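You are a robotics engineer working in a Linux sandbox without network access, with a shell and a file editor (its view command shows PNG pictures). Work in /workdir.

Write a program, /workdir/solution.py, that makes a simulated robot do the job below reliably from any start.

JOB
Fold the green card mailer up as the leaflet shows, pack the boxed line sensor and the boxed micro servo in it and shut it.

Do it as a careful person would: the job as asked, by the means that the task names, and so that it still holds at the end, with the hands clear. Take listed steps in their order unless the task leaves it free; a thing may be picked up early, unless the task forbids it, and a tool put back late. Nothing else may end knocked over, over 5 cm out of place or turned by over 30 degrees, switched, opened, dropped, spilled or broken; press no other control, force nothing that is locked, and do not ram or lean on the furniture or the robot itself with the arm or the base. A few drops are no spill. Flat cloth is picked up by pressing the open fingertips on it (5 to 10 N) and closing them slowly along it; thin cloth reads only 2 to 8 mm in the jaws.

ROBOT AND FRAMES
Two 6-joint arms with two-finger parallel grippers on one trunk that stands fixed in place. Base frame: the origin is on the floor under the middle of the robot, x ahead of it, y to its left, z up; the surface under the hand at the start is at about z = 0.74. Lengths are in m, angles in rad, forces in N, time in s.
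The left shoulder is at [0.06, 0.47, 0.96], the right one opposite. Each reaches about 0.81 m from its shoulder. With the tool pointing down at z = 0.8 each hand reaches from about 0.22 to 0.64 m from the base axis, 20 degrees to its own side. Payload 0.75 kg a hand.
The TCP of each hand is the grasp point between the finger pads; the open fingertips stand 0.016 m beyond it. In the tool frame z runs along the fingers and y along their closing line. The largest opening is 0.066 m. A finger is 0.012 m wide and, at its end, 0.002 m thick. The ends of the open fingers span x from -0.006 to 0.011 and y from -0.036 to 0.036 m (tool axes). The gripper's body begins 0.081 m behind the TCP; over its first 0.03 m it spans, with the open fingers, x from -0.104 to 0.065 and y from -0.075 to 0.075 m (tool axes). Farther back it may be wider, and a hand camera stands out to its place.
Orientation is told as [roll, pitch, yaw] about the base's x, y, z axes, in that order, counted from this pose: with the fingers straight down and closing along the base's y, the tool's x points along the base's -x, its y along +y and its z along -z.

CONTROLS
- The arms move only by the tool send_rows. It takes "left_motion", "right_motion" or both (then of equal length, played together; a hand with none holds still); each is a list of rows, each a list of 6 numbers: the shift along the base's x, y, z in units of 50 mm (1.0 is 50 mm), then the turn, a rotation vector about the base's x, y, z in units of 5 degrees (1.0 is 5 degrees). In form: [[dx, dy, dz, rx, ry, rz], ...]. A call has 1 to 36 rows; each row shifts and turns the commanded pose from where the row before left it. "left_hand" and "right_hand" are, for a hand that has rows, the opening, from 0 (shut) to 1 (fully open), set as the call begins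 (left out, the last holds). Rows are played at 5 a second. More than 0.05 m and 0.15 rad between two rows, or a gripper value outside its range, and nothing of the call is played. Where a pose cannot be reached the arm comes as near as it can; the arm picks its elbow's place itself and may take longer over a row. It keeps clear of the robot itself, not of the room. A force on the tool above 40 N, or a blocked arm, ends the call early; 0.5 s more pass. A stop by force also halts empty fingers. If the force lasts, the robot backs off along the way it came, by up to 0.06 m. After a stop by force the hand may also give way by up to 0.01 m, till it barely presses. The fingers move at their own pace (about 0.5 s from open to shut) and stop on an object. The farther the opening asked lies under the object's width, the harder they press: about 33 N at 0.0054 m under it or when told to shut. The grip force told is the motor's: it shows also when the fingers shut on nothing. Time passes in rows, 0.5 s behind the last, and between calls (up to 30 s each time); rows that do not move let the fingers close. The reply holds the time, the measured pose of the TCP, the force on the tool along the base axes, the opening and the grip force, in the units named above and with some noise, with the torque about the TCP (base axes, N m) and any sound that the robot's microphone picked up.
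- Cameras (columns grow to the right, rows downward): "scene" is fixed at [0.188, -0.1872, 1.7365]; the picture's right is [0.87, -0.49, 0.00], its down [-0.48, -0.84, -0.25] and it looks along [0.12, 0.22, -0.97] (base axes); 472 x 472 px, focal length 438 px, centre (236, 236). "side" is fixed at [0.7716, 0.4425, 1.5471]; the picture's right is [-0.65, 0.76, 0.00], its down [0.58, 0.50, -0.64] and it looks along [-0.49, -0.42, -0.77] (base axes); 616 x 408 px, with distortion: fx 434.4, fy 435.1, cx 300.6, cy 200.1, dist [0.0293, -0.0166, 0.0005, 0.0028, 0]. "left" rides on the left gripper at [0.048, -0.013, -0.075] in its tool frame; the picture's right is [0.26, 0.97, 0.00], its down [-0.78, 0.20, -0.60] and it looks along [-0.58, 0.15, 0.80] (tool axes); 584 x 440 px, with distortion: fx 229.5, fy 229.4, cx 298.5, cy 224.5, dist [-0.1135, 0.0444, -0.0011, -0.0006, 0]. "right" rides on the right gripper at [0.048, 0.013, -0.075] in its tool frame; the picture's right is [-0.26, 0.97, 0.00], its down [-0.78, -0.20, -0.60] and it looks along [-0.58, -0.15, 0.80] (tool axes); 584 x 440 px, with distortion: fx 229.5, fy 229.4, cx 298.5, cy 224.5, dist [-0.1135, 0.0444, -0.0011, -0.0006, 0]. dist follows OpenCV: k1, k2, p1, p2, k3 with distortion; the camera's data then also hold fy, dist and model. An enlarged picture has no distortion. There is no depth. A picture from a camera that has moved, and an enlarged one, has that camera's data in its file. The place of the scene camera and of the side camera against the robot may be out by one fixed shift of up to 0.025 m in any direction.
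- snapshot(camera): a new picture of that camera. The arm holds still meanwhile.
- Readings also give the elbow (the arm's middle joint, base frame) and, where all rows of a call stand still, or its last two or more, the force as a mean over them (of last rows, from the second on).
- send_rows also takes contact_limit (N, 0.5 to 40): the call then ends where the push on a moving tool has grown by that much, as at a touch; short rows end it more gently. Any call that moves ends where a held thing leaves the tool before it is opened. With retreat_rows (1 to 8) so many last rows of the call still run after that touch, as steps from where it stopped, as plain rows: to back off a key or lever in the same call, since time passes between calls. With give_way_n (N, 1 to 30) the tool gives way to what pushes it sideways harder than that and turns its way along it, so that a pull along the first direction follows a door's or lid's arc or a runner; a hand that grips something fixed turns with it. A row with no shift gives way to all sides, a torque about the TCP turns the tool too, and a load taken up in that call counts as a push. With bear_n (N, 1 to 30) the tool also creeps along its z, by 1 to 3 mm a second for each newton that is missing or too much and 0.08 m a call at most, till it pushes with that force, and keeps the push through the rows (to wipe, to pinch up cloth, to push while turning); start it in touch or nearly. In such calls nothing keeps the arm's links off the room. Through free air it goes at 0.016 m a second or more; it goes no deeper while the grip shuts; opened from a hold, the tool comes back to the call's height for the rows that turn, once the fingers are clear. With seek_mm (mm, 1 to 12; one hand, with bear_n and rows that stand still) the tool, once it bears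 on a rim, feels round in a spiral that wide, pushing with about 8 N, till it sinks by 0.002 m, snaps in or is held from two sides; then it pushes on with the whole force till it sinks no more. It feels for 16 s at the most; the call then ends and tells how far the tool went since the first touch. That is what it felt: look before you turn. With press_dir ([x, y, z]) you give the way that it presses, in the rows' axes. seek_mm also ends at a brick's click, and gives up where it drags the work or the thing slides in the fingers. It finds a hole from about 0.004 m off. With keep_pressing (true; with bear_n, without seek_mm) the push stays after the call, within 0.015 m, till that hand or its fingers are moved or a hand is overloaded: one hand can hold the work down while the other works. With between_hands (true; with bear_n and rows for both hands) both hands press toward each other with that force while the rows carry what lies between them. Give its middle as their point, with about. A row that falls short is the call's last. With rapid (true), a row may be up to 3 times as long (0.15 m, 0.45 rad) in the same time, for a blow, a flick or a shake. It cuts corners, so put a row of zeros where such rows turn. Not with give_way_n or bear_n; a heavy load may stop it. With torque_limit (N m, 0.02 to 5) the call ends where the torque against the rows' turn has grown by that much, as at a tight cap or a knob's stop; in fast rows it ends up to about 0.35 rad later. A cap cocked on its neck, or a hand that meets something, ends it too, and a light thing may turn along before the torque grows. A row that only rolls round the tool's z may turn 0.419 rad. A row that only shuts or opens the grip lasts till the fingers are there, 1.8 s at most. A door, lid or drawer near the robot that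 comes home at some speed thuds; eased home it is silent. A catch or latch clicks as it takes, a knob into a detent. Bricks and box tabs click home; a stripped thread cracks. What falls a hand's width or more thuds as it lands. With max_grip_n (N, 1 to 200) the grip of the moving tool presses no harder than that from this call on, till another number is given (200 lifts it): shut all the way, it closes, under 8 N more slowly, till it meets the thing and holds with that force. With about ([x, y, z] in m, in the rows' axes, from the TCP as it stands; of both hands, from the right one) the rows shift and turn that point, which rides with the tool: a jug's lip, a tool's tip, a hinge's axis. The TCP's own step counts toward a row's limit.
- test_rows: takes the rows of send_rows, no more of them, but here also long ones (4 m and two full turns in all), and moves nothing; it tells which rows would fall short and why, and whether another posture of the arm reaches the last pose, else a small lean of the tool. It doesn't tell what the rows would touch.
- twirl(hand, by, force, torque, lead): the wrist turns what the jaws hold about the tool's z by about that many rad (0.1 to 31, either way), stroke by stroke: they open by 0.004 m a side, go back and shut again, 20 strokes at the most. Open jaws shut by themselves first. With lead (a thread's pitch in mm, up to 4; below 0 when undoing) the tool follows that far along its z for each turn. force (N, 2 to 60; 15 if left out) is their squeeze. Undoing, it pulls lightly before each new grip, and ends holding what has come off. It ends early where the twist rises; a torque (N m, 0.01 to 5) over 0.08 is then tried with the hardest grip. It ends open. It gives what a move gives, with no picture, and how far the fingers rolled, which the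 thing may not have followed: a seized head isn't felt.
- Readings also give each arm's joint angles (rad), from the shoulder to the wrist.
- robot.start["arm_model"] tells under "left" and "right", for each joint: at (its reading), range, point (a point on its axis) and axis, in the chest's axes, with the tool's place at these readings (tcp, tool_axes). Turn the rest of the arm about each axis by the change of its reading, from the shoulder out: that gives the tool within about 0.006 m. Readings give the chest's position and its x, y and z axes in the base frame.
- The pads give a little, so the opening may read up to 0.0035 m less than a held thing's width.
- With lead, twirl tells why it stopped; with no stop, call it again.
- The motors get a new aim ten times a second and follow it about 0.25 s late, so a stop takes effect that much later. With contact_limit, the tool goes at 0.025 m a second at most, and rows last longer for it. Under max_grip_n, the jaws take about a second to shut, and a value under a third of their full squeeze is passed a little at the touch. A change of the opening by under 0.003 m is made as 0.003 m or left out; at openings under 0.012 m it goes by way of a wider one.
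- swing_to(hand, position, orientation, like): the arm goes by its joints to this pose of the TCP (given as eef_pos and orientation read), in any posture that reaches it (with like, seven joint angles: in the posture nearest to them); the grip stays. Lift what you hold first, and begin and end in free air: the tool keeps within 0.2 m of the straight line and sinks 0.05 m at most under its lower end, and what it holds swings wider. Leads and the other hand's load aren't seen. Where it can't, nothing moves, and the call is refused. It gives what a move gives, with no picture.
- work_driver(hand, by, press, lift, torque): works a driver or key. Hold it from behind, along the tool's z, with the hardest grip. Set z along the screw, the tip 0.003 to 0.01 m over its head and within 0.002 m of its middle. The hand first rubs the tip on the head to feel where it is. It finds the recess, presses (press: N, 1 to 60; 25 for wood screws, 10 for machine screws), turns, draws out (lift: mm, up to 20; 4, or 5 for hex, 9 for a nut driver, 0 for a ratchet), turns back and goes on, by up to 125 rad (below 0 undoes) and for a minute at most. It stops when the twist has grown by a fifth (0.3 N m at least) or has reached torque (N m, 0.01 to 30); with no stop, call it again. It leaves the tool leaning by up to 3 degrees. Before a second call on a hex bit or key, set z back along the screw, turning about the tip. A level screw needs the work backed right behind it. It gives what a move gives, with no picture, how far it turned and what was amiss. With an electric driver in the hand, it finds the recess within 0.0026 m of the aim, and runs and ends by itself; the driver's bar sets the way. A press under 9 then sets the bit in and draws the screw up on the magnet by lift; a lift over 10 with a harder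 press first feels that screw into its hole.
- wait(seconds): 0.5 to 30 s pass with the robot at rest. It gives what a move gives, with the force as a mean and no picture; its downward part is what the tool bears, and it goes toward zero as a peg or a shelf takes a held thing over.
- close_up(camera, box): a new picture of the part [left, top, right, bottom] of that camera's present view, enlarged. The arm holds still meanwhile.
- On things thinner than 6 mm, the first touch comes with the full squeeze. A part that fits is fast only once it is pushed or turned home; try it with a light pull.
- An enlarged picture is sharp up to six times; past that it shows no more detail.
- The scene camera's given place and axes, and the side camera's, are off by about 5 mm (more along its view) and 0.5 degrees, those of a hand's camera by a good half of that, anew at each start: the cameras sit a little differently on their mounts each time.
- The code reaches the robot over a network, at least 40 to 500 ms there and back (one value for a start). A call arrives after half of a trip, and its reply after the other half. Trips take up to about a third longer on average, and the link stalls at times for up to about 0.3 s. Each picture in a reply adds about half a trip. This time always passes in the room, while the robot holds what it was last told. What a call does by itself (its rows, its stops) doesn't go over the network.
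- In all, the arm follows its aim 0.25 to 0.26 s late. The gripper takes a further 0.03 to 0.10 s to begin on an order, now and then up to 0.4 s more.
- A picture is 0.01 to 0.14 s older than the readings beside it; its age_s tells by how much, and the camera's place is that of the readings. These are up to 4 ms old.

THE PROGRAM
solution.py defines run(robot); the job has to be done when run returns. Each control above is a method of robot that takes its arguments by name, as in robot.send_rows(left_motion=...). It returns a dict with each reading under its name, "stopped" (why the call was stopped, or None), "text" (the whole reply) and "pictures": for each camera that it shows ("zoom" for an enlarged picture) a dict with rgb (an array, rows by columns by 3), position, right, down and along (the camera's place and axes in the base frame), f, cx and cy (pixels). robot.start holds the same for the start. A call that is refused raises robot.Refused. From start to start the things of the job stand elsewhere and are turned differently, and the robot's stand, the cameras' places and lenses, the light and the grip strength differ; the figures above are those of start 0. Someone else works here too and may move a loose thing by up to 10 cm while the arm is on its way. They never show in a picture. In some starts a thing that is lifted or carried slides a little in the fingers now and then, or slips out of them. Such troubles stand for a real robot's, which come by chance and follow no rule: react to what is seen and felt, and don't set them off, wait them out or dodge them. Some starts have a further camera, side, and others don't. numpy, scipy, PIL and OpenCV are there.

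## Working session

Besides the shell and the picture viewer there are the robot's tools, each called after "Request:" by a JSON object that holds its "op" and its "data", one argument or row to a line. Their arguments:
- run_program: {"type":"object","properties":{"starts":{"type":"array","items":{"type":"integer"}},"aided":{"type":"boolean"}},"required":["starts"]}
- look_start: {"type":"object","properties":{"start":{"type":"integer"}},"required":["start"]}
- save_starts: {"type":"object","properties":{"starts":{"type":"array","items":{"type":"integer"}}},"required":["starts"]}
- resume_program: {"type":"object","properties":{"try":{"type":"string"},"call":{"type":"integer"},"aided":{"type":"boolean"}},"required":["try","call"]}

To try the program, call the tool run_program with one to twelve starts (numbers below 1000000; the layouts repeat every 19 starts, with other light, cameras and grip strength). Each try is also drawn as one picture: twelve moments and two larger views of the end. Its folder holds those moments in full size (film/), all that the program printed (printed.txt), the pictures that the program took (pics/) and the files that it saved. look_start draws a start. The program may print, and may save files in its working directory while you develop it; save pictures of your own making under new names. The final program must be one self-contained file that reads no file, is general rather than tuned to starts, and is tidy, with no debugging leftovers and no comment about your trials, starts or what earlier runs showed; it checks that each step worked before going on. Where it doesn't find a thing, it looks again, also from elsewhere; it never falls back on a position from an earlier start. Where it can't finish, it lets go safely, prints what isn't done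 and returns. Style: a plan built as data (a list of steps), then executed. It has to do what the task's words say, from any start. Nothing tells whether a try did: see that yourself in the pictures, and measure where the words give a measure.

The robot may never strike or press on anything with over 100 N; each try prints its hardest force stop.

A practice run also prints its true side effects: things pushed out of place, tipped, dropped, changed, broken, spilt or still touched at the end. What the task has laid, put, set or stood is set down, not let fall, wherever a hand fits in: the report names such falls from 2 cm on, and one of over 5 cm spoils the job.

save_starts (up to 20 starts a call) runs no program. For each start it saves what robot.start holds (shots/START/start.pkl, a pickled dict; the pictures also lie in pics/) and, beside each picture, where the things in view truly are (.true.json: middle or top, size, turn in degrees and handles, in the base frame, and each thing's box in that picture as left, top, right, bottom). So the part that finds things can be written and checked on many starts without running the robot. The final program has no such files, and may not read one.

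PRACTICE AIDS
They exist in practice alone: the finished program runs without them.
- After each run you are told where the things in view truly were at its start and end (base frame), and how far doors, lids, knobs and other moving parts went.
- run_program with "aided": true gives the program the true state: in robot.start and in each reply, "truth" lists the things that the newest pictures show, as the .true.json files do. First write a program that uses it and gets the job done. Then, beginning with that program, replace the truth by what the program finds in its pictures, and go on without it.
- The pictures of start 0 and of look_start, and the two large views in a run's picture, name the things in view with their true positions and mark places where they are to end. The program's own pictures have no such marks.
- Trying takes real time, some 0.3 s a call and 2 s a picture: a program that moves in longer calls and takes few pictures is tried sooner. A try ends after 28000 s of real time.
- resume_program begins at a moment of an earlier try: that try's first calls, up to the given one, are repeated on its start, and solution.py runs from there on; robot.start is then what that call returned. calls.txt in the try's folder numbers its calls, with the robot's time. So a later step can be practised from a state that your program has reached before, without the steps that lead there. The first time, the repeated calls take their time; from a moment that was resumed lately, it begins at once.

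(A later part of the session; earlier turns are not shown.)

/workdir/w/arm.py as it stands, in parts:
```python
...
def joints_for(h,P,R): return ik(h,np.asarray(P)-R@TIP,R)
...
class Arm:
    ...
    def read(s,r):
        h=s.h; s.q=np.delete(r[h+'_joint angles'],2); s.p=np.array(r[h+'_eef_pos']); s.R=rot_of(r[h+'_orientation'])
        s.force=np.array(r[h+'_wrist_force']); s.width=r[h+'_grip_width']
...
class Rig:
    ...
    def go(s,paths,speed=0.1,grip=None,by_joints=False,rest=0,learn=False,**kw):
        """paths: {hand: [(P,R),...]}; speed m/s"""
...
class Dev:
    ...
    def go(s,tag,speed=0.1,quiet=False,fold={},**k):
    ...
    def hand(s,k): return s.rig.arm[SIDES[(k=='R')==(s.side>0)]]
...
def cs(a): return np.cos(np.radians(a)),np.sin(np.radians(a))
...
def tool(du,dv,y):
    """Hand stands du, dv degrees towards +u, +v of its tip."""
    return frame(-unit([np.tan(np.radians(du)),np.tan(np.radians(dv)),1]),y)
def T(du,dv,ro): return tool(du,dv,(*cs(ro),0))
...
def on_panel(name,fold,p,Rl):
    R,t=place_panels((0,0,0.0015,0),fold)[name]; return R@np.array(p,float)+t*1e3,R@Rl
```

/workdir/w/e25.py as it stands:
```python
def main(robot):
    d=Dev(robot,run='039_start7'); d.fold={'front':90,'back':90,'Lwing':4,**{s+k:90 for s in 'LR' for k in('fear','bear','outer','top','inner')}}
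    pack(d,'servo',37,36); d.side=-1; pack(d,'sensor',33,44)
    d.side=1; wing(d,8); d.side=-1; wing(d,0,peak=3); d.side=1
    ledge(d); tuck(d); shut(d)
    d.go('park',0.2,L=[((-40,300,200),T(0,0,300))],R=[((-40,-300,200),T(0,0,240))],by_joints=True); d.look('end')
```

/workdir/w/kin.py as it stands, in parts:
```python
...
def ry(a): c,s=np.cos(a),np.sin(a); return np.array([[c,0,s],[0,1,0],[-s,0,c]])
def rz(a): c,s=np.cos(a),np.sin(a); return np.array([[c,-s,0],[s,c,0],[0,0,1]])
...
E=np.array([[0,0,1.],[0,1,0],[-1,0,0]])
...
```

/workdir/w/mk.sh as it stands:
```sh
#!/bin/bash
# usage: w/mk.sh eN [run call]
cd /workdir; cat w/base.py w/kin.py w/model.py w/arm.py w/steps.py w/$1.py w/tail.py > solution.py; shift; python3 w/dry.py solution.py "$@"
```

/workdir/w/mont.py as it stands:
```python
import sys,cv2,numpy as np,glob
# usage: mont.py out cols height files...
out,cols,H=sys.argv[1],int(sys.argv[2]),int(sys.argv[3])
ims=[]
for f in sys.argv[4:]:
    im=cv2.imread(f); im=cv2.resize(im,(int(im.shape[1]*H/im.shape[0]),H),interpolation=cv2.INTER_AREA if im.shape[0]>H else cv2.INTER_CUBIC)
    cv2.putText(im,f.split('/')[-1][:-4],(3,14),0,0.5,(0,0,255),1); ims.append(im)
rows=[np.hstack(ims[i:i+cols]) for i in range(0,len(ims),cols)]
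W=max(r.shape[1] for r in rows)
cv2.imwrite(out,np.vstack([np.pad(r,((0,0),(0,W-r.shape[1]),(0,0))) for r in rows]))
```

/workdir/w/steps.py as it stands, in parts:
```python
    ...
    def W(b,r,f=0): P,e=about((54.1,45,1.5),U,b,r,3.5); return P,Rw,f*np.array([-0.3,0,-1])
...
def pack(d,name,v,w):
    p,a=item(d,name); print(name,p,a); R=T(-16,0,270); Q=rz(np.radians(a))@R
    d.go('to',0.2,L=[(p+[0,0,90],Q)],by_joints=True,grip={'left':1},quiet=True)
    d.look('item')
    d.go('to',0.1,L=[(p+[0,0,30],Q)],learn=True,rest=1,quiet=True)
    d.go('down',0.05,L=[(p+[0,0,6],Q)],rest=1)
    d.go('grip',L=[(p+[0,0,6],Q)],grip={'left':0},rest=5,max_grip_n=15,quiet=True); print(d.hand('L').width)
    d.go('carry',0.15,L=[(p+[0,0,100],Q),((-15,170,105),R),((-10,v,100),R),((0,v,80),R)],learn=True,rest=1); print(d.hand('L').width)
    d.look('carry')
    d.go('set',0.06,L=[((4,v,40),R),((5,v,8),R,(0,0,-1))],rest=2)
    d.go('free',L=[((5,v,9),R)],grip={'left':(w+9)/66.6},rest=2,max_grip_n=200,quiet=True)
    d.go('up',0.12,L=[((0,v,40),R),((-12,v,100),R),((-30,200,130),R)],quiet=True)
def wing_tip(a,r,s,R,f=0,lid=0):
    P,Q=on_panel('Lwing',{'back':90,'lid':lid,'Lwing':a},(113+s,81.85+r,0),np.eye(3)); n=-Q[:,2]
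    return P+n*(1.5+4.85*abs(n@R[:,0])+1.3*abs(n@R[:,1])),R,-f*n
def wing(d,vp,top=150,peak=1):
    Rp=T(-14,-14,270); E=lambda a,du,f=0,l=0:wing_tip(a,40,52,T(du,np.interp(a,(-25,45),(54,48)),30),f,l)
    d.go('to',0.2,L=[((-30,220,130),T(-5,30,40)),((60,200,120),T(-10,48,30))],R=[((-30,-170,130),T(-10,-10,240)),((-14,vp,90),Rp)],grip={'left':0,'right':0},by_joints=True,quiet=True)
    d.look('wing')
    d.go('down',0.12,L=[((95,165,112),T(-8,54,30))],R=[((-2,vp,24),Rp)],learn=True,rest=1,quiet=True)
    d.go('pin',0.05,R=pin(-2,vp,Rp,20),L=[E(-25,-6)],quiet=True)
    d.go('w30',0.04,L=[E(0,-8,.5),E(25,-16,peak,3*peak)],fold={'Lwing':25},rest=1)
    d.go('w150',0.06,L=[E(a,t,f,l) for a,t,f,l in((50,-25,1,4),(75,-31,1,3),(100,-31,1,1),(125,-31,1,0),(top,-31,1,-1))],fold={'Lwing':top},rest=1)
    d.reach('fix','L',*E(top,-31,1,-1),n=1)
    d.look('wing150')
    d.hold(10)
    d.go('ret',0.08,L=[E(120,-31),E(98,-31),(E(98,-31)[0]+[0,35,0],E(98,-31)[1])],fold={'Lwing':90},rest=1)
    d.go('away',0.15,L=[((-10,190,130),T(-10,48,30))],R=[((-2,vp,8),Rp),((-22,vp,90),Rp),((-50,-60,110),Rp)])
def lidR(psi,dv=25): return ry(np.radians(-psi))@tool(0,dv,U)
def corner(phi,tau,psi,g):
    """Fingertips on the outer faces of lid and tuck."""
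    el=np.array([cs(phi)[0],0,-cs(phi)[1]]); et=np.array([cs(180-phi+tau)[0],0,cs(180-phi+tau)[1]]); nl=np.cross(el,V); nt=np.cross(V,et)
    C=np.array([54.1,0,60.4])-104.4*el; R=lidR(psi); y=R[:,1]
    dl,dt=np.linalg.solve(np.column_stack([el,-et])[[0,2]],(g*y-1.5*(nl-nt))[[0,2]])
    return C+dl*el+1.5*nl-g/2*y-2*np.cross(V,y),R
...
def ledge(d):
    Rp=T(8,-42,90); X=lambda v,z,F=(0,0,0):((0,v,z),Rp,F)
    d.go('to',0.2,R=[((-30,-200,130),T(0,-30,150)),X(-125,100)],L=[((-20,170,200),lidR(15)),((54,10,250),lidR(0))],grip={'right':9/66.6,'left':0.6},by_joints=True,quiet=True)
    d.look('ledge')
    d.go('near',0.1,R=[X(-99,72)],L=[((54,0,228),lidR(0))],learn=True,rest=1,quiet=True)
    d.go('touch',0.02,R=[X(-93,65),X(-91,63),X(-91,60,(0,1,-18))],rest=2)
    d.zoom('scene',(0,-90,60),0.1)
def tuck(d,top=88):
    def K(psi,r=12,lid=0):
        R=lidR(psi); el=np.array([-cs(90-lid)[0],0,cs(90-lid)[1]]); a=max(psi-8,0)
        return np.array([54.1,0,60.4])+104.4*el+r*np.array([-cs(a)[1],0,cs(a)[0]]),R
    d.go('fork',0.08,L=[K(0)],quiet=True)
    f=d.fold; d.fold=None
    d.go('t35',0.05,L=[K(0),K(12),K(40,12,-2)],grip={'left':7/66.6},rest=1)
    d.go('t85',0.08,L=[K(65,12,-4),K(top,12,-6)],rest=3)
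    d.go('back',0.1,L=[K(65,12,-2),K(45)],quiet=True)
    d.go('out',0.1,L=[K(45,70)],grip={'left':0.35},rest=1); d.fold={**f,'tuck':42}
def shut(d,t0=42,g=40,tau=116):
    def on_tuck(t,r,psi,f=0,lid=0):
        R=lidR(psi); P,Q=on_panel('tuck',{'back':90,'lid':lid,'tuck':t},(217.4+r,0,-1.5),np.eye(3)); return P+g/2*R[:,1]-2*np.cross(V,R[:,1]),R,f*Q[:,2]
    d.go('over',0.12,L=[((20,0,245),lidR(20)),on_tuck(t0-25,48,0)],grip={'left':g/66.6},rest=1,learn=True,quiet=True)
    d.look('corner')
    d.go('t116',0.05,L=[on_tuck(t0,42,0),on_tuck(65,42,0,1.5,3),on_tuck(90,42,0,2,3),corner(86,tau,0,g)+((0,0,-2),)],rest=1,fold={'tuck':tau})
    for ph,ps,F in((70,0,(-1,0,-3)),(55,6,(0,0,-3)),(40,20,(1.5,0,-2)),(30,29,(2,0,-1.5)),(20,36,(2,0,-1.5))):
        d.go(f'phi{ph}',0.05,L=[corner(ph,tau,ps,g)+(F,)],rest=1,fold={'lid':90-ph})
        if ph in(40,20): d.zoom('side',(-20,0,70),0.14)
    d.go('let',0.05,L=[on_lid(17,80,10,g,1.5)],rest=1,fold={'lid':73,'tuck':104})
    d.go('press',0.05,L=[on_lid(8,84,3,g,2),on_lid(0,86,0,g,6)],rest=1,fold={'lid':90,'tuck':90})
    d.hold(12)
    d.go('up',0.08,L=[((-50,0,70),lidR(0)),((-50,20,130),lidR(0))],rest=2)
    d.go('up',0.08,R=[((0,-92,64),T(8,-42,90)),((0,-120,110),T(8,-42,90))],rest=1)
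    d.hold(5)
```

```bash
cd /workdir; python3 - <<'E'
s=open('w/steps.py').read()
s=s.replace("Q=rz(np.radians(a))@R\n","h=d.hand('L').h; Q=min((rz(np.radians(a+k))@R for k in(0,180)),key=lambda Q:abs(joints_for(h,*d.W(p,Q)[:2])[5]+1.2))\n")
s=s.replace("def lidR(psi,dv=25): return ry(np.radians(-psi))@tool(0,dv,U)","def lidR(psi): return ry(np.radians(-psi))@tool(0,np.interp(psi,(0,30),(24,6)),U)")
s=s.replace("T(du,np.interp(a,(-25,45),(54,48)),30),f,l)","T(du,54,30),f,l)").replace("((50,-25,1,4),(75,-31,1,3),(100,-31,1,1),(125,-31,1,0),(top,-31,1,-1))","((50,-27,1,4),(75,-33,1,3),(100,-33,1,1),(125,-33,1,0),(top,-33,1,-1))").replace("E(top,-31,1,-1)","E(top,-33,1,-1)")
open('w/steps.py','w').write(s)
E
V=-v w/mk.sh e25 039_start7 179 2>&1 | sed -n '10,14p;19,50p'
```

```text
to n=14  r[0.53 0.62 1.41 -0.19 1.36 -0.44]
to n=5  r[0.53 0.73 1.45 -0.20 1.23 -0.42]
down n=4  r[0.53 0.77 1.45 -0.20 1.18 -0.41]
grip n=6  r[0.53 0.77 1.45 -0.20 1.18 -0.41]
carry n=28  r[1.08 0.73 1.24 -0.34 1.06 -1.92]
down n=4  l[0.32 0.52 1.84 1.22 0.86 -1.81] r[1.06 0.82 1.30 -0.20 0.71 -2.00]
pin n=12  l[0.44 0.52 1.83 1.27 0.79 -1.76] r[1.06 0.86 1.30 -0.20 0.67 -1.99]
w30 n=6  l[0.50 0.40 2.07 1.54 0.66 -2.01]
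w150 n=9  l[0.76 0.42 2.05 2.14 0.40 -2.39]
ret n=6  l[0.62 0.32 2.25 2.04 0.53 -2.42]
away n=13  l[0.39 0.17 2.27 1.26 0.70 -1.83] r[1.08 0.42 1.70 -0.21 0.71 -1.98]
to n=24  l[1.05 0.57 1.53 -0.19 0.68 -2.03] r[0.38 0.36 2.00 1.22 0.75 -1.76]
down n=4 lrail-Lwing=5 l[1.03 0.71 1.53 -0.20 0.54 -2.03] r[0.39 0.53 1.81 1.29 0.84 -1.82]
pin n=12 lrail-Lwing=6 l[1.03 0.75 1.53 -0.20 0.50 -2.02] r[0.51 0.55 1.78 1.33 0.77 -1.76]
w30 n=7  r[0.59 0.43 2.03 1.65 0.63 -2.05]
w150 n=9  r[0.82 0.47 1.95 2.26 0.37 -2.46]
ret n=6  r[0.71 0.36 2.18 2.19 0.50 -2.49]
away n=12  l[1.05 0.34 1.85 -0.20 0.59 -2.01] r[0.49 0.20 2.24 1.36 0.66 -1.83]
to n=24  l[0.80 0.59 0.95 0.23 1.28 -0.78] r[0.59 0.45 1.87 1.00 0.79 -0.11]
near n=3  l[0.82 0.62 0.97 0.23 1.23 -0.78] r[0.65 0.55 1.81 1.06 0.74 -0.14]
touch n=12  r[0.66 0.59 1.79 1.08 0.72 -0.16]
fork n=4  l[0.82 0.64 1.11 0.25 1.08 -0.83]
t35 n=8  l[1.12 0.55 1.38 -0.80 0.84 -0.09]
t85 n=11  l[1.26 0.78 1.62 -1.97 1.19 0.93]
back n=7  l[1.15 0.54 1.45 -0.96 0.81 0.06]
out n=4  l[1.22 0.44 1.46 -0.91 0.92 0.02]
over n=9  l[0.81 0.65 0.97 0.24 1.21 -0.80]
t116 n=10 lfinger-lid=-1 lfinger-tuck=-1 l[0.85 0.60 1.28 0.27 0.95 -0.85]
phi70 n=4 lfinger-lid=1 lfinger-tuck=1 l[0.88 0.57 1.38 0.28 0.87 -0.84]
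phi55 n=4  l[0.95 0.54 1.47 0.11 0.76 -0.72]
phi40 n=4  l[1.10 0.54 1.54 -0.37 0.68 -0.30]
phi30 n=3  l[1.19 0.59 1.56 -0.68 0.72 0.01]
phi20 n=3  l[1.24 0.62 1.61 -0.92 0.71 0.25]
let n=6  l[1.05 0.53 1.61 -0.04 0.60 -0.55]
press n=4  l[0.98 0.57 1.65 0.34 0.59 -0.87]
up n=8  l[0.95 0.41 1.66 0.29 0.73 -0.82]
up n=11  r[0.60 0.44 1.85 0.97 0.80 -0.07]
```

Request:
{"op": "resume_program", "data": {
  "try": "039_start7",
  "call": 179,
  "aided": true
}}

```text
start 7: the program ran to its end; ended at 555 s after 93 calls; force stops 0; side effects: none; picture: runs/040_start7/film.png
truly, at the start (base frame, m): green card mailer middle [0.355, 0.01, 0.741], turned -90.0 degrees; boxed line sensor middle [0.456, -0.285, 0.748], turned -122.0 degrees; green card mailer inside top [0.359, 0.01, 0.743], turned -90.0 degrees; boxed micro servo middle [0.414, 0.328, 0.748], turned -103.0 degrees; green card mailer left outer wall middle [0.355, 0.133, 0.741], turned to -0.0 degrees (shut 90.0, open 0.0); green card mailer left wall top middle [0.355, 0.166, 0.741], turned to 0.0 degrees (shut 90.0, open 0.0); green card mailer left front ear middle [0.273, 0.124, 0.741], turned to -0.0 degrees (shut 90.0, open 0.0); green card mailer left inner wall middle [0.355, 0.199, 0.741], turned to 0.0 degrees (shut 90.0, open 0.0); green card mailer left back ear middle [0.437, 0.124, 0.741], turned to 0.0 degrees (shut 90.0, open 0.0); green card mailer right wall top middle [0.355, -0.145, 0.741], turned to 0.0 degrees (shut 90.0, open 0.0); green card mailer right outer wall middle [0.355, -0.113, 0.741], turned to -0.0 degrees (shut 90.0, open 0.0); green card mailer right inner wall middle [0.355, -0.178, 0.741], turned to 0.0 degrees (shut 90.0, open 0.0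); green card mailer right front ear middle [0.273, -0.103, 0.741], turned to -0.0 degrees (shut 90.0, open 0.0); green card mailer front wall middle [0.272, 0.01, 0.741], turned to 0.0 degrees (shut 90.0, open 0.0); green card mailer right back ear middle [0.438, -0.103, 0.741], turned to 0.0 degrees (shut 90.0, open 0.0); green card mailer back wall middle [0.439, 0.01, 0.741], turned to -0.0 degrees (shut 90.0, open 0.0)
truly, at the end (base frame, m): green card mailer middle [0.37, 0.03, 0.741], turned -91.0 degrees; boxed line sensor middle [0.365, -0.006, 0.751], turned -1.0 degrees; green card mailer inside top [0.374, 0.03, 0.743], turned -91.0 degrees; boxed micro servo middle [0.374, 0.068, 0.751], turned 180.0 degrees; green card mailer left lid wing middle [0.413, 0.117, 0.854], turned to 74.6 degrees (shut 90.0, open 0.0); green card mailer right lid wing middle [0.41, -0.059, 0.854], turned to 72.2 degrees (shut 90.0, open 0.0); green card mailer left wall top middle [0.371, 0.12, 0.801], turned to 80.1 degrees (shut 90.0, open 0.0); green card mailer right wall top middle [0.368, -0.06, 0.801], turned to 87.8 degrees (shut 90.0, open 0.0); green card mailer left outer wall middle [0.371, 0.124, 0.771], turned to 89.6 degrees (shut 90.0, open 0.0); green card mailer right outer wall middle [0.368, -0.063, 0.771], turned to 89.5 degrees (shut 90.0, open 0.0); green card mailer left inner wall middle [0.371, 0.116, 0.773], turned to 99.1 degrees (shut 90.0, open 0.0); green card mailer right inner wall middle [0.368, -0.056, 0.772], turned to 91.5 degrees (shut 90.0, open 0.0); green card mailer left back ear middle [0.405, 0.12, 0.772], turned to 89.6 degrees (shut 90.0, open 0.0); green card mailer right back ear middle [0.401, -0.061, 0.772], turned to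 89.6 degrees (shut 90.0, open 0.0); green card mailer tuck flap middle [0.436, 0.029, 0.931], turned to -0.9 degrees (shut 90.0, open 0.0); green card mailer lid middle [0.432, 0.029, 0.853], turned to 3.5 degrees (shut 90.0, open 0.0)
truly, parts that move: green card mailer left outer wall turns from 90 (shut) to 0 (open) degrees: -0 at the start, -0 to 90.5 on the way, 89.6 at the end; green card mailer left wall top turns from 90 (shut) to 0 (open) degrees: 0 at the start, -0.1 to 99.1 on the way, 80.1 at the end; green card mailer left front ear turns from 90 (shut) to 0 (open) degrees: -0 at the start, -0 to 91.1 on the way, 89.5 at the end; green card mailer left inner wall turns from 90 (shut) to 0 (open) degrees: 0 at the start, 0 to 108.4 on the way, 99.1 at the end; green card mailer left back ear turns from 90 (shut) to 0 (open) degrees: 0 at the start, 0 to 90.3 on the way, 89.6 at the end; green card mailer right wall top turns from 90 (shut) to 0 (open) degrees: 0 at the start, 0 to 99.1 on the way, 87.8 at the end; green card mailer right outer wall turns from 90 (shut) to 0 (open) degrees: -0 at the start, -0 to 90.5 on the way, 89.5 at the end; green card mailer right inner wall turns from 90 (shut) to 0 (open) degrees: 0 at the start, 0 to 109.3 on the way, 91.5 at the end
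ut l[12.3 -3.6 216.8]e[0 -4 -4]F[2 -3 -2] M[369 29 741]-91/0 Linner=99 Llidwing=75 Ltop=80 Rbackear=91 Rinner=94 Rlidwing=72 Router=90 Rtop=85 back=84 front=90 lid=-2 tuckflap=-2
t116 l[27.2 -3.7 144.2]e[-3 -4 -3]F[-0 -1 2] M[369 29 741]-91/0 Linner=99 Llidwing=75 Ltop=80 Rbackear=91 Rinner=93 Rlidwing=72 Router=90 Rtop=86 back=84 front=90 lid=-2 tuckflap=-2
phi70 l[10.9 -3.3 140.2]e[1 -3 7]F[3 -0 7] M[369 30 741]-91/0 Linner=99 Llidwing=75 Ltop=80 Rbackear=91 Rinner=93 Rlidwing=72 Router=90 Rtop=86 back=84 front=90 lid=4 tuckflap=1
phi55 l[5.2 -1.5 132.0]e[10 -1 13]F[3 -0 10] M[369 30 741]-91/0 Linner=99 Llidwing=75 Ltop=80 Rbackear=91 Rinner=93 Rlidwing=72 Router=90 Rtop=86 back=84 front=90 lid=8 tuckflap=4
phi40 l[3.3 5.1 113.5]e[21 5 12]F[-0 6 14] M[369 30 741]-91/0 Linner=99 Llidwing=75 Ltop=80 Rbackear=91 Rinner=92 Rlidwing=73 Router=90 Rtop=87 back=84 front=90 lid=15 tuckflap=10
phi30 l[-18.0 1.4 86.4]e[6 1 -2]F[0 -1 3] M[370 30 741]-91/0 Lfrontear=90 Linner=99 Llidwing=75 Ltop=80 Rbackear=91 Rinner=92 Rlidwing=72 Router=90 Rtop=88 back=84 front=90 lid=4
phi20 l[-18.5 4.3 72.3]e[8 4 -3]F[0 0 1] M[370 30 741]-91/0 Lfrontear=90 Linner=99 Louter=90 Ltop=80 Rbackear=91 Rinner=92 Rlidwing=72 Router=90 Rtop=88 back=84 front=90 lid=4
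let l[-45.2 -1.0 77.5]e[-4 -1 -6]F[-1 0 -2] M[370 30 741]-91/0 Lfrontear=90 Linner=99 Louter=90 Ltop=80 Rbackear=91 Rinner=92 Rlidwing=72 Router=90 Rtop=88 back=84 front=90 lid=4
press l[-56.0 4.6 53.7]e[-4 5 -10]F[1 -1 1] M[370 30 741]-91/0 Lfrontear=90 Linner=99 Louter=90 Ltop=80 Rbackear=91 Rinner=92 Rlidwing=72 Router=90 Rtop=88 back=84 front=90 lid=4
held M[370 30 741]-91/0 Lbackear=90 Lfrontear=90 Linner=99 Louter=90 Ltop=80 Rbackear=91 Rinner=92 Rlidwing=72 Router=90 Rtop=88 back=84 front=90
up l[-50.1 16.6 126.4]e[-0 -3 -4]F[2 -3 -3] M[370 30 741]-91/0 Lfrontear=90 Llidwing=75 Ltop=80 Rbackear=91 Rinner=92 Rlidwing=72 Router=90 Rtop=88 back=84 front=90 lid=4 tuckflap=-1
up r[2.6 -119.8 110.8]e[3 0 1]F[2 1 -2] M[370 30 741]-91/0 Lfrontear=90 Linner=99 Llidwing=75 Ltop=80 Rbackear=90 Rinner=92 Rlidwing=72 Router=90 Rtop=88 front=90 lid=4 tuckflap=-1
held M[370 30 741]-91/0 Lfrontear=90 Linner=99 Llidwing=75 Ltop=80 Rbackear=90 Rinner=92 Rlidwing=72 Router=90 Rtop=88 front=90 lid=4 tuckflap=-1
park l[-38.4 296.2 201.4]e[2 -4 1]F[4 -1 -1] r[-37.5 -297.9 202.0]e[3 2 2]F[2 2 -0] M[370 30 741]-91/0 Lbackear=90 Lfrontear=90 Linner=99 Llidwing=75 Louter=90 Ltop=80 Rbackear=90 Rinner=92 Rlidwing=72 Router=90 Rtop=88 tuckflap=-1
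```

```bash
cd /workdir/runs/040_start7; head -34 printed.txt | sed -E 's/ (L|R)(backear|frontear|outer|inner|top)=[0-9]+//g; s/ front=90//' | cut -c1-200; ls pics | grep png | tr '\n' ' '
```

```text
servo [ 34.5647271  311.40051323   0.        ] 77.63246940137583
down l[31.2 311.8 6.4]e[-3 0 0]F[-0 1 2] M[376 17 741]-91/0 Llidwing=4 back=86
0.0353
carry l[-2.3 39.6 79.0]e[-2 3 -1]F[-2 4 1] M[376 17 741]-91/0 Llidwing=4 back=86
0.0353
set l[4.7 36.8 7.4]e[-0 -0 -1]F[-1 -1 4] M[377 17 741]-91/0 Llidwing=4 back=86
sensor [ 88.62791632 301.59756705   0.        ] -59.63246940137583
down r[87.5 -306.0 5.7]e[-1 -4 -0]F[-1 -1 1] M[376 19 741]-92/0 Llidwing=4
0.0428
carry r[-4.0 -35.7 77.3]e[-4 -3 -3]F[-2 -4 0] M[376 19 741]-92/0 back=86
0.0428
set r[4.5 -35.7 6.6]e[-1 -3 -1]F[-3 -4 4] M[376 19 741]-92/0 back=86
w30 l[37.9 115.5 112.5]e[0 -4 1]F[4 -2 -2] M[376 17 741]-92/0 Llidwing=27 back=90
w150 l[29.6 50.1 113.4]e[-2 1 1]F[-5 2 2] M[375 17 741]-92/0 Llidwing=125 back=83 lid=-5
held M[375 17 741]-92/0 Llidwing=127 back=83 lid=-5
ret l[16.2 113.9 112.5]e[2 -2 0]F[2 -2 -3] M[375 17 741]-92/0 Llidwing=75 back=83 lid=-2
away l[-8.7 188.0 131.4]e[1 -2 1]F[-0 -1 -2] r[-51.0 -57.5 109.4]e[-1 3 -1]F[1 3 -2] M[374 15 741]-92/0 Llidwing=75 back=83 lid=-1
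w30 r[23.4 -113.6 109.3]e[-9 6 -0]F[5 1 -0] M[371 23 741]-91/0 Rlidwing=39 back=91
w150 r[34.9 -52.2 111.5]e[4 -3 -1]F[-4 -3 1] M[371 23 741]-91/0 Rlidwing=134 back=83 lid=-2
fix r[30.8 -48.0 111.8]e[3 -1 -2]F[0 1 -2] M[371 23 741]-91/0 Rlidwing=127 back=83 lid=-3
held M[371 23 741]-91/0 Rlidwing=126 back=83 lid=-3
ret r[16.9 -116.4 111.5]e[3 -1 -1]F[2 3 -2] M[371 23 741]-91/0 Rlidwing=72 back=83
away l[-46.4 55.1 110.2]e[4 -5 0]F[2 -3 -1] r[-8.6 -192.1 128.4]e[1 -2 -2]F[2 2 -2] M[369 28 741]-91/0 Llidwing=75 Rlidwing=72 back=83 lid=-1
touch r[1.4 -90.8 58.6]e[1 0 -1]F[-4 -6 20] M[369 29 741]-91/0 Llidwing=75 Rlidwing=72 back=83 lid=-1 heard: click, click
t35 l[51.3 -4.0 173.9]e[-0 -4 -1]F[1 0 1] M[369 29 741]-91/0 Llidwing=75 Rlidwing=72 back=83 lid=-2 tuckflap=-2
t85 l[54.4 -2.0 162.4]e[1 -2 -4]F[-2 3 2] M[369 29 741]-91/0 Llidwing=75 Rlidwing=72 back=84 lid=-2 tuckflap=-2
out l[12.3 -3.6 216.8]e[0 -4 -4]F[2 -3 -2] M[369 29 741]-91/0 Llidwing=75 Rlidwing=72 back=84 lid=-2 tuckflap=-2
t116 l[27.2 -3.7 144.2]e[-3 -4 -3]F[-0 -1 2] M[369 29 741]-91/0 Llidwing=75 Rlidwing=72 back=84 lid=-2 tuckflap=-2
phi70 l[10.9 -3.3 140.2]e[1 -3 7]F[3 -0 7] M[369 30 741]-91/0 Llidwing=75 Rlidwing=72 back=84 lid=4 tuckflap=1
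phi55 l[5.2 -1.5 132.0]e[10 -1 13]F[3 -0 10] M[369 30 741]-91/0 Llidwing=75 Rlidwing=72 back=84 lid=8 tuckflap=4
phi40 l[3.3 5.1 113.5]e[21 5 12]F[-0 6 14] M[369 30 741]-91/0 Llidwing=75 Rlidwing=73 back=84 lid=15 tuckflap=10
phi30 l[-18.0 1.4 86.4]e[6 1 -2]F[0 -1 3] M[370 30 741]-91/0 Llidwing=75 Rlidwing=72 back=84 lid=4
phi20 l[-18.5 4.3 72.3]e[8 4 -3]F[0 0 1] M[370 30 741]-91/0 Rlidwing=72 back=84 lid=4
let l[-45.2 -1.0 77.5]e[-4 -1 -6]F[-1 0 -2] M[370 30 741]-91/0 Rlidwing=72 back=84 lid=4
220_scene.png 222_left.png 223_right.png 224_scene.png 229_left.png 230_right.png 231_scene.png 235_scene.png 237_left.png 238_right.png 239_scene.png 244_left.png 245_right.png 246_scene.png 251_left.png 252_right.png 253_scene.png 258_left.png 259_right.png 260_scene.png 265_left.png 266_right.png 267_scene.png 273_left.png 274_right.png 275_scene.png 280_left.png 281_right.png 282_scene.png 285_zoom.png 292_left.png 293_right.png 294_scene.png 299_zoom.png 302_zoom.png 311_left.png 312_right.png 313_scene.png 
```

View /workdir/runs/040_start7/film.png

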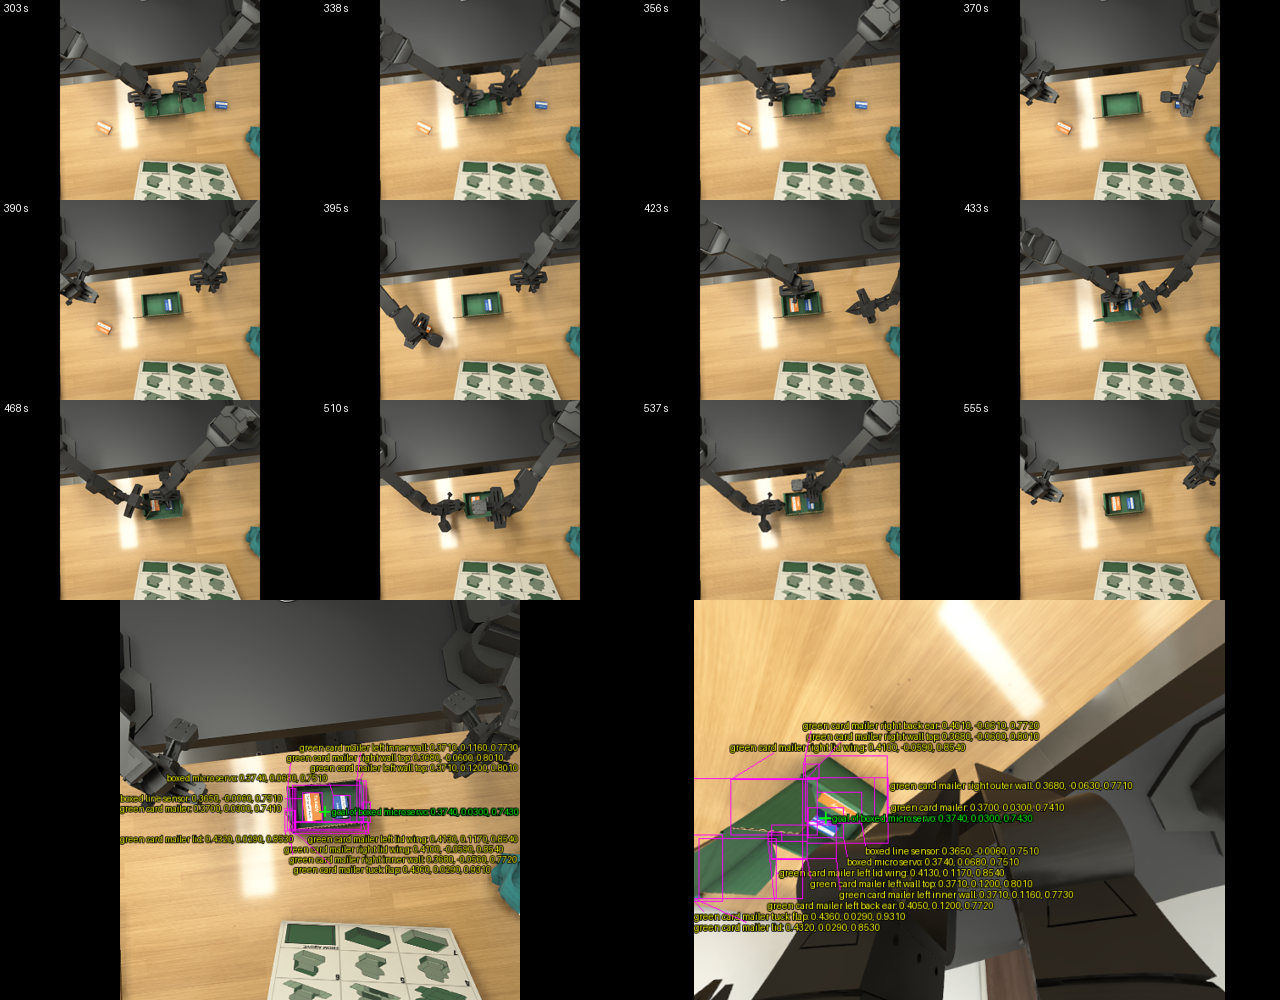

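```bash
cd /workdir
python3 - <<'E'
s=open('w/steps.py').read()
s=s.replace("def wing_tip(a,r,s,R,f=0,lid=0):\n    P,Q=on_panel('Lwing',{'back':90,","def wing_tip(a,r,s,R,f=0,lid=0,back=90):\n    P,Q=on_panel('Lwing',{'back':back,")
s=s.replace("E=lambda a,du,f=0,l=0:wing_tip(a,40,52,T(du,54,30),f,l)","E=lambda a,du,f=0,l=0,b=90:wing_tip(a,40,52,T(du,54,30),f,l,b)")
s=s.replace("L=[E(-25,-6)]","L=[E(-25,-6,0,0,84)]").replace("((95,165,112),T(-8,54,30))","((105,165,112),T(-8,54,30))")
s=s.replace("E(a,t,f,l) for a,t,f,l in((50,-27,1,4),(75,-33,1,3),(100,-33,1,1),(125,-33,1,0),(top,-33,1,-1))","E(a,t,f,l,b) for a,t,f,l,b in((50,-27,1,4,90),(75,-33,1,3,90),(100,-33,1,0,87),(125,-33,1,-4,84),(top,-33,1.5,-7,84))").replace("E(top,-33,1,-1)","E(top,-33,1.5,-7,84)")
s=s.replace("L=[E(120,-31),E(98,-31),(E(98,-31)[0]+[0,35,0],E(98,-31)[1])]","L=[E(120,-31,0,-3,84),E(98,-31,0,-2,84),(E(98,-31,0,-2,84)[0]+[0,35,0],E(98,-31)[1])]").replace("fold={'Lwing':top},rest=1)","fold={'Lwing':top,'back':84,'lid':-7},rest=1)").replace("fold={'Lwing':90},rest=1)","fold={'Lwing':90,'lid':-2},rest=1)")
s=s.replace("def lidR(psi)","HL=np.array([54.1+58.9*cs(85)[0],0,1.5+58.9*cs(85)[1]])\ndef lidR(psi)").replace("np.array([54.1,0,60.4])","HL")
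s=s.replace("((54,10,250),lidR(0))],grip={'right':9/66.6,'left':0.6}","((76,10,255),lidR(0))],grip={'right':9/66.6,'left':0.9}").replace("L=[((54,0,228),lidR(0))]","L=[((78,0,232),lidR(0))]")
s=s.replace("def K(psi,r=12,lid=0):","def K(psi,r=12,lid=-8):").replace("K(40,12,-2)","K(40)").replace("K(65,12,-4),K(top,12,-6)","K(65),K(top)").replace("K(65,12,-2),K(45)","K(65),K(40)").replace("K(45,70)","K(40,70)").replace("def tuck(d,top=88)","def tuck(d,top=80)")
s=s.replace("{'back':90,'lid':lid,'tuck':t}","{'back':85,'lid':lid,'tuck':t}").replace("((20,0,245),lidR(20))","((40,0,245),lidR(20))").replace("on_tuck(65,42,0,1.5,3),on_tuck(90,42,0,2,3),corner(86,tau,0,g)","on_tuck(65,42,0,1.5,3),on_tuck(90,42,0,2,5),corner(86,tau,0,g)")
s=s.replace("fold={'lid':90-ph}","fold={'lid':95-ph}").replace("fold={'lid':73,","fold={'lid':78,").replace("fold={'lid':90,'tuck':90}","fold={'lid':95,'tuck':85}")
s+='''def seat(d):
    R=T(-14,6,0)
    d.go('to',0.15,L=[((-12,100,100),R)],grip={'left':0},by_joints=True,quiet=True)
    d.go('to',0.1,L=[((-2,86,72),R)],learn=True,rest=1,quiet=True)
    d.go('seat',0.03,L=[((0,86,62),R),((0,86,62),R,(0,0,-18))],rest=2)
    d.go('up',0.1,L=[((0,86,66),R),((-15,100,110),R),((-30,200,130),R)],quiet=True)
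'''
open('w/steps.py','w').write(s)
s=open('w/e25.py').read()
open('w/e25.py','w').write(s.replace("    pack(d,'servo'","    d.side=-1; seat(d); d.side=1; seat(d)\n    pack(d,'servo'"))
E
w/mk.sh e25 039_start7 179 2>&1
```

```text
from 366.1
w30 n=8 rfinger-Rwing=-2 r[0.59 0.43 2.03 1.65 0.63 -2.05]
phi70 n=4 lfinger-lid=-4 lfinger-tuck=-5 l[0.87 0.58 1.36 0.28 0.88 -0.85]
sim time 559
```

Request:
{"op": "resume_program", "data": {
  "try": "039_start7",
  "call": 179,
  "aided": true
}}

```text
start 7: the program ran to its end; ended at 579 s after 104 calls; force stops 0; side effects: none; picture: runs/041_start7/film.png
truly, at the start (base frame, m): green card mailer middle [0.355, 0.01, 0.741], turned -90.0 degrees; boxed line sensor middle [0.456, -0.285, 0.748], turned -122.0 degrees; green card mailer inside top [0.359, 0.01, 0.743], turned -90.0 degrees; boxed micro servo middle [0.414, 0.328, 0.748], turned -103.0 degrees; green card mailer left outer wall middle [0.355, 0.133, 0.741], turned to -0.0 degrees (shut 90.0, open 0.0); green card mailer left wall top middle [0.355, 0.166, 0.741], turned to 0.0 degrees (shut 90.0, open 0.0); green card mailer left front ear middle [0.273, 0.124, 0.741], turned to -0.0 degrees (shut 90.0, open 0.0); green card mailer left inner wall middle [0.355, 0.199, 0.741], turned to 0.0 degrees (shut 90.0, open 0.0); green card mailer left back ear middle [0.437, 0.124, 0.741], turned to 0.0 degrees (shut 90.0, open 0.0); green card mailer right wall top middle [0.355, -0.145, 0.741], turned to 0.0 degrees (shut 90.0, open 0.0); green card mailer right outer wall middle [0.355, -0.113, 0.741], turned to -0.0 degrees (shut 90.0, open 0.0); green card mailer right inner wall middle [0.355, -0.178, 0.741], turned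 to 0.0 degrees (shut 90.0, open 0.0); green card mailer right front ear middle [0.273, -0.103, 0.741], turned to -0.0 degrees (shut 90.0, open 0.0); green card mailer front wall middle [0.272, 0.01, 0.741], turned to 0.0 degrees (shut 90.0, open 0.0); green card mailer right back ear middle [0.438, -0.103, 0.741], turned to 0.0 degrees (shut 90.0, open 0.0); green card mailer back wall middle [0.439, 0.01, 0.741], turned to -0.0 degrees (shut 90.0, open 0.0)
truly, at the end (base frame, m): green card mailer middle [0.491, 0.02, 0.741], turned -102.0 degrees; boxed line sensor middle [0.477, -0.019, 0.751], turned -9.0 degrees; boxed micro servo middle [0.499, 0.06, 0.751], turned 168.0 degrees; green card mailer left lid wing middle [0.506, 0.101, 0.813], turned to 88.6 degrees (shut 90.0, open 0.0); green card mailer left wall top middle [0.51, 0.108, 0.801], turned to 84.6 degrees (shut 90.0, open 0.0); green card mailer right wall top middle [0.472, -0.068, 0.8], turned to 92.7 degrees (shut 90.0, open 0.0); green card mailer right lid wing middle [0.472, -0.055, 0.814], turned to 102.9 degrees (shut 90.0, open 0.0); green card mailer left outer wall middle [0.511, 0.111, 0.771], turned to 89.6 degrees (shut 90.0, open 0.0); green card mailer left inner wall middle [0.509, 0.104, 0.772], turned to 94.7 degrees (shut 90.0, open 0.0); green card mailer right outer wall middle [0.471, -0.072, 0.771], turned to 89.5 degrees (shut 90.0, open 0.0); green card mailer right inner wall middle [0.472, -0.065, 0.771], turned to 86.6 degrees (shut 90.0, open 0.0); green card mailer right back ear middle [0.501, -0.075, 0.769], turned to 89.5 degrees (shut 90.0, open 0.0); teal club t-shirt middle [0.631, 0.552, 0.783], its own corners (two of the hem, then the upper outer ends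) [[0.625, 0.677, 0.749], [0.647, 0.532, 0.742], [0.526, 0.649, 0.743], [0.694, 0.634, 0.741]], the middle of its top edge [0.603, 0.422, 0.751], 13% lying open; green card mailer tuck flap middle [0.434, 0.032, 0.864], turned to 27.7 degrees (shut 90.0, open 0.0); green card mailer lid middle [0.5, 0.018, 0.831], turned to 53.5 degrees (shut 90.0, open 0.0); green card mailer front wall middle [0.438, 0.031, 0.771], turned to 90.3 degrees (shut 90.0, open 0.0)
truly, parts that move: green card mailer left outer wall turns from 90 (shut) to 0 (open) degrees: -0 at the start, -0 to 89.6 on the way, 89.6 at the end; green card mailer left wall top turns from 90 (shut) to 0 (open) degrees: 0 at the start, 0 to 84.6 on the way, 84.6 at the end; green card mailer left front ear turns from 90 (shut) to 0 (open) degrees: -0 at the start, -0 to 89.5 on the way, 89.5 at the end; green card mailer left inner wall turns from 90 (shut) to 0 (open) degrees: 0 at the start, 0 to 101.8 on the way, 94.7 at the end; green card mailer left back ear turns from 90 (shut) to 0 (open) degrees: 0 at the start, 0 to 89.5 on the way, 89.5 at the end; green card mailer right wall top turns from 90 (shut) to 0 (open) degrees: 0 at the start, 0 to 94.1 on the way, 92.7 at the end; green card mailer right outer wall turns from 90 (shut) to 0 (open) degrees: -0 at the start, -0 to 90.4 on the way, 89.5 at the end; green card mailer right inner wall turns from 90 (shut) to 0 (open) degrees: 0 at the start, 0 to 100 on the way, 86.6 at the end
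]-92/0 Linner=95 Llidwing=88 Ltop=84 Rbackear=89 Rinner=86 Rlidwing=103 Router=90 Rtop=93 back=85 front=90 tuckflap=33
t116 l[34.7 -2.9 158.9]e[-0 -3 12]F[1 1 14] M[415 18 742]-92/0 Llidwing=88 Ltop=85 Rbackear=90 Rfrontear=90 Rinner=86 Rlidwing=103 Router=90 Rtop=93 back=91 front=90 lid=22 tuckflap=34
phi70 l[8.4 -5.1 136.5]e[-7 -5 4]F[1 -1 2] M[423 15 741]-94/0 Llidwing=88 Ltop=85 Rbackear=90 Rfrontear=90 Rinner=86 Rlidwing=103 Router=90 Rtop=93 back=91 front=90 lid=44 tuckflap=33
phi55 l[-4.8 -3.7 119.2]e[-5 -4 1]F[3 -4 2] M[433 14 741]-96/0 Llidwing=88 Ltop=85 Rbackear=90 Rfrontear=90 Rinner=87 Rlidwing=103 Router=90 Rtop=93 back=91 front=90 lid=57 tuckflap=33
phi40 l[-8.6 1.3 102.8]e[4 1 2]F[3 -3 1] M[451 16 741]-97/0 Linner=95 Llidwing=88 Ltop=85 Rbackear=90 Rfrontear=90 Rinner=87 Rlidwing=103 Router=90 Rtop=93 back=91 front=90 lid=70 tuckflap=33
phi30 l[-12.4 3.9 91.3]e[6 4 3]F[1 -1 4] M[470 18 741]-100/0 Linner=95 Llidwing=89 Ltop=85 Rbackear=90 Rfrontear=90 Rinner=87 Rlidwing=103 Router=90 Rtop=93 back=91 front=90 lid=78 tuckflap=33
phi20 l[-17.0 2.6 79.0]e[5 3 4]F[-1 -1 3] M[488 18 741]-103/0 Linner=95 Llidwing=89 Ltop=85 Rfrontear=90 Rinner=87 Rlidwing=103 Router=90 Rtop=93 back=91 front=90 lid=86 tuckflap=33
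let l[-38.2 -0.7 83.1]e[-2 -1 -0]F[-5 3 1] M[490 17 741]-103/0 Linner=95 Llidwing=89 Ltop=85 Rfrontear=90 Rinner=87 Rlidwing=103 Router=90 Rtop=93 back=91 front=90 lid=78 tuckflap=30
press l[-46.8 -0.7 65.6]e[-0 -1 2]F[-6 4 7] M[490 18 741]-103/0 Linner=95 Llidwing=89 Ltop=85 Rfrontear=90 Rinner=87 Rlidwing=103 Router=90 Rtop=93 back=91 front=90 lid=87 tuckflap=29
held M[490 18 741]-103/0 Linner=95 Llidwing=89 Ltop=85 Rfrontear=90 Rinner=87 Rlidwing=103 Router=90 Rtop=93 back=91 front=90 lid=87 tuckflap=28
up l[-48.9 17.9 129.0]e[1 -2 -1]F[3 -3 -2] M[489 18 741]-103/0 Linner=95 Llidwing=89 Ltop=85 Rbackear=90 Rfrontear=90 Rinner=87 Rlidwing=103 Router=90 Rtop=93 front=90 lid=54 tuckflap=28
up r[14.2 -109.3 135.7]e[14 11 26]F[3 2 -2] M[491 20 741]-102/0 Linner=95 Llidwing=89 Ltop=85 Rbackear=90 Rfrontear=90 Rinner=87 Rlidwing=103 Router=90 Rtop=93 front=90 lid=54 tuckflap=28
held M[491 20 741]-102/0 Linner=95 Llidwing=89 Ltop=85 Rbackear=90 Rfrontear=90 Rinner=87 Rlidwing=103 Router=90 Rtop=93 front=90 lid=54 tuckflap=28
park l[-38.5 297.0 203.5]e[1 -3 4]F[5 -1 0] r[-29.2 -290.2 223.3]e[11 10 23]F[2 2 -1] M[491 20 741]-102/0 Lbackear=90 Linner=95 Llidwing=89 Louter=90 Ltop=85 Rbackear=90 Rfrontear=90 Rinner=87 Rlidwing=103 Router=90 Rtop=93
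```

```bash
cd /workdir/runs/041_start7; cat > /workdir/w/pr.sh <<'E'
#!/bin/bash
sed -E 's/ (L|R)(backear|frontear|outer|inner)=[0-9]+//g; s/ front=90//; s/lidwing/w/g; s/tuckflap/tuck/' /workdir/runs/$1*/printed.txt | sed -n "${2:-1,200}p" | cut -c1-${3:-200}
E
chmod +x /workdir/w/pr.sh; /workdir/w/pr.sh 041 '1,2p;11,25'; ls pics | grep png | tr '\n' ' '; awk '$2>500 && $2<540' calls.txt | tr '\n' ';'
```

```text
seat r[-0.4 -86.0 62.7]e[-0 -0 1]F[-2 -0 20] M[377 17 742]-91/0 Ltop=78 Rtop=84 back=86 heard: click, click
seat l[0.6 87.9 62.3]e[1 2 0]F[2 -1 16] M[377 17 744]-91/2 Lw=4 Ltop=84 Rtop=84 back=86 heard: click, click
0.0431
carry r[0.0 -34.2 76.6]e[0 -1 -3]F[-2 -4 -0] M[377 18 741]-91/0 Ltop=84 Rtop=84 back=86
0.0431
set r[3.4 -34.3 7.8]e[-2 -1 -0]F[-2 -4 2] M[377 18 741]-91/0 Ltop=84 Rtop=84 back=86
w30 l[36.9 115.1 113.8]e[-1 -4 2]F[4 -2 -2] M[377 17 741]-91/0 Lw=33 Ltop=84 back=87
w150 l[50.3 47.0 114.9]e[1 -2 -1]F[-4 4 1] M[377 17 741]-91/0 Lw=154 Ltop=84 back=84 lid=-5
fix l[49.7 48.2 117.9]e[1 -3 1]F[1 -3 -2] M[377 17 741]-91/0 Lw=151 Ltop=84 back=84 lid=-5
held M[377 16 741]-91/0 Lw=150 Ltop=84 Rtop=84 back=84 lid=-5
ret l[28.2 114.5 119.2]e[1 -1 2]F[2 -1 -2] M[377 16 741]-91/0 Lw=89 Ltop=84 Rtop=84 back=84 lid=-2
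away l[-8.4 188.2 133.2]e[2 -2 3]F[3 -2 -3] r[-48.7 -59.5 111.6]e[1 0 2]F[2 4 -1] M[376 16 741]-91/0 Lw=89 Ltop=84 Rtop=84 back=84 lid=-2
w30 r[23.0 -110.0 108.8]e[-9 10 -1]F[6 0 -1] M[376 17 741]-91/0 Ltop=84 Rw=43 Rtop=84 back=91
w150 r[46.9 -47.2 116.6]e[-2 2 1]F[-4 -2 1] M[376 17 741]-91/0 Ltop=84 Rw=168 Rtop=84 back=91 lid=-5
fix r[49.1 -47.6 116.3]e[-3 3 1]F[-2 -1 2] M[376 17 741]-91/0 Ltop=84 Rw=172 Rtop=84 back=91 lid=-5
held M[376 17 741]-91/0 Ltop=84 Rw=172 Rtop=84 back=91 lid=-5
ret r[27.0 -112.7 118.3]e[-1 3 1]F[2 3 -1] M[376 17 741]-91/0 Ltop=84 Rw=103 Rtop=84 back=91 lid=-1
230_scene.png 232_left.png 233_right.png 234_scene.png 239_left.png 240_right.png 241_scene.png 245_scene.png 247_left.png 248_right.png 249_scene.png 254_left.png 255_right.png 256_scene.png 261_left.png 262_right.png 263_scene.png 269_left.png 270_right.png 271_scene.png 276_left.png 277_right.png 278_scene.png 284_left.png 285_right.png 286_scene.png 291_left.png 292_right.png 293_scene.png 296_zoom.png 305_left.png 306_right.png 307_scene.png 312_zoom.png 315_zoom.png 324_left.png 325_right.png 326_scene.png 246 501.6 s send_rows;247 504.8 s send_rows;248 510.4 s send_rows;249 510.6 s snapshot;250 511.0 s snapshot;251 511.4 s snapshot;252 512.9 s send_rows;253 516.0 s send_rows;254 516.3 s close_up;255 518.2 s send_rows;256 521.0 s send_rows;257 522.8 s send_rows;258 525.6 s send_rows;259 526.7 s send_rows;260 528.4 s send_rows;261 530.0 s send_rows;262 532.3 s send_rows;263 532.6 s snapshot;264 533.0 s snapshot;265 533.4 s snapshot;266 536.2 s send_rows;267 537.8 s send_rows;268 539.1 s send_rows;
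```

```bash
cd /workdir/runs/041_start7; /workdir/w/pr.sh 041 '26,31'; python3 ../../w/mont.py /workdir/w/m.png 3 400 pics/291_left.png pics/292_right.png pics/296_zoom.png pics/305_left.png pics/306_right.png pics/312_zoom.png
```

```text
away l[-49.0 59.0 111.1]e[1 -1 1]F[2 -3 -2] r[-9.2 -186.1 132.1]e[1 4 2]F[3 2 -2] M[376 18 741]-91/0 Lw=89 Ltop=84 Rw=103 Rtop=84 back=91 lid=-1
touch r[0.4 -90.3 57.7]e[0 1 -2]F[-2 -4 18] M[376 18 741]-91/0 Lw=89 Ltop=84 Rw=103 Rtop=94 back=91 lid=-1
STOPPED stopped in row 6 (left hand): the held thing left the tool; the commanded pose is now the measured one
t35 l[65.8 -5.0 175.0]e[-2 -5 1]F[-0 -1 0] M[381 21 745]-92/2 Lw=88 Ltop=84 Rw=103 Rtop=93 back=85 lid=2 tuck=34
t85 l[65.5 -3.4 171.9]e[3 -3 5]F[0 -1 2] M[402 18 743]-92/1 Lw=88 Ltop=84 Rw=103 Rtop=93 back=85 lid=7 tuck=66
STOPPED stopped in row 3 (left hand): the held thing left the tool; the commanded pose is now the measured one
```

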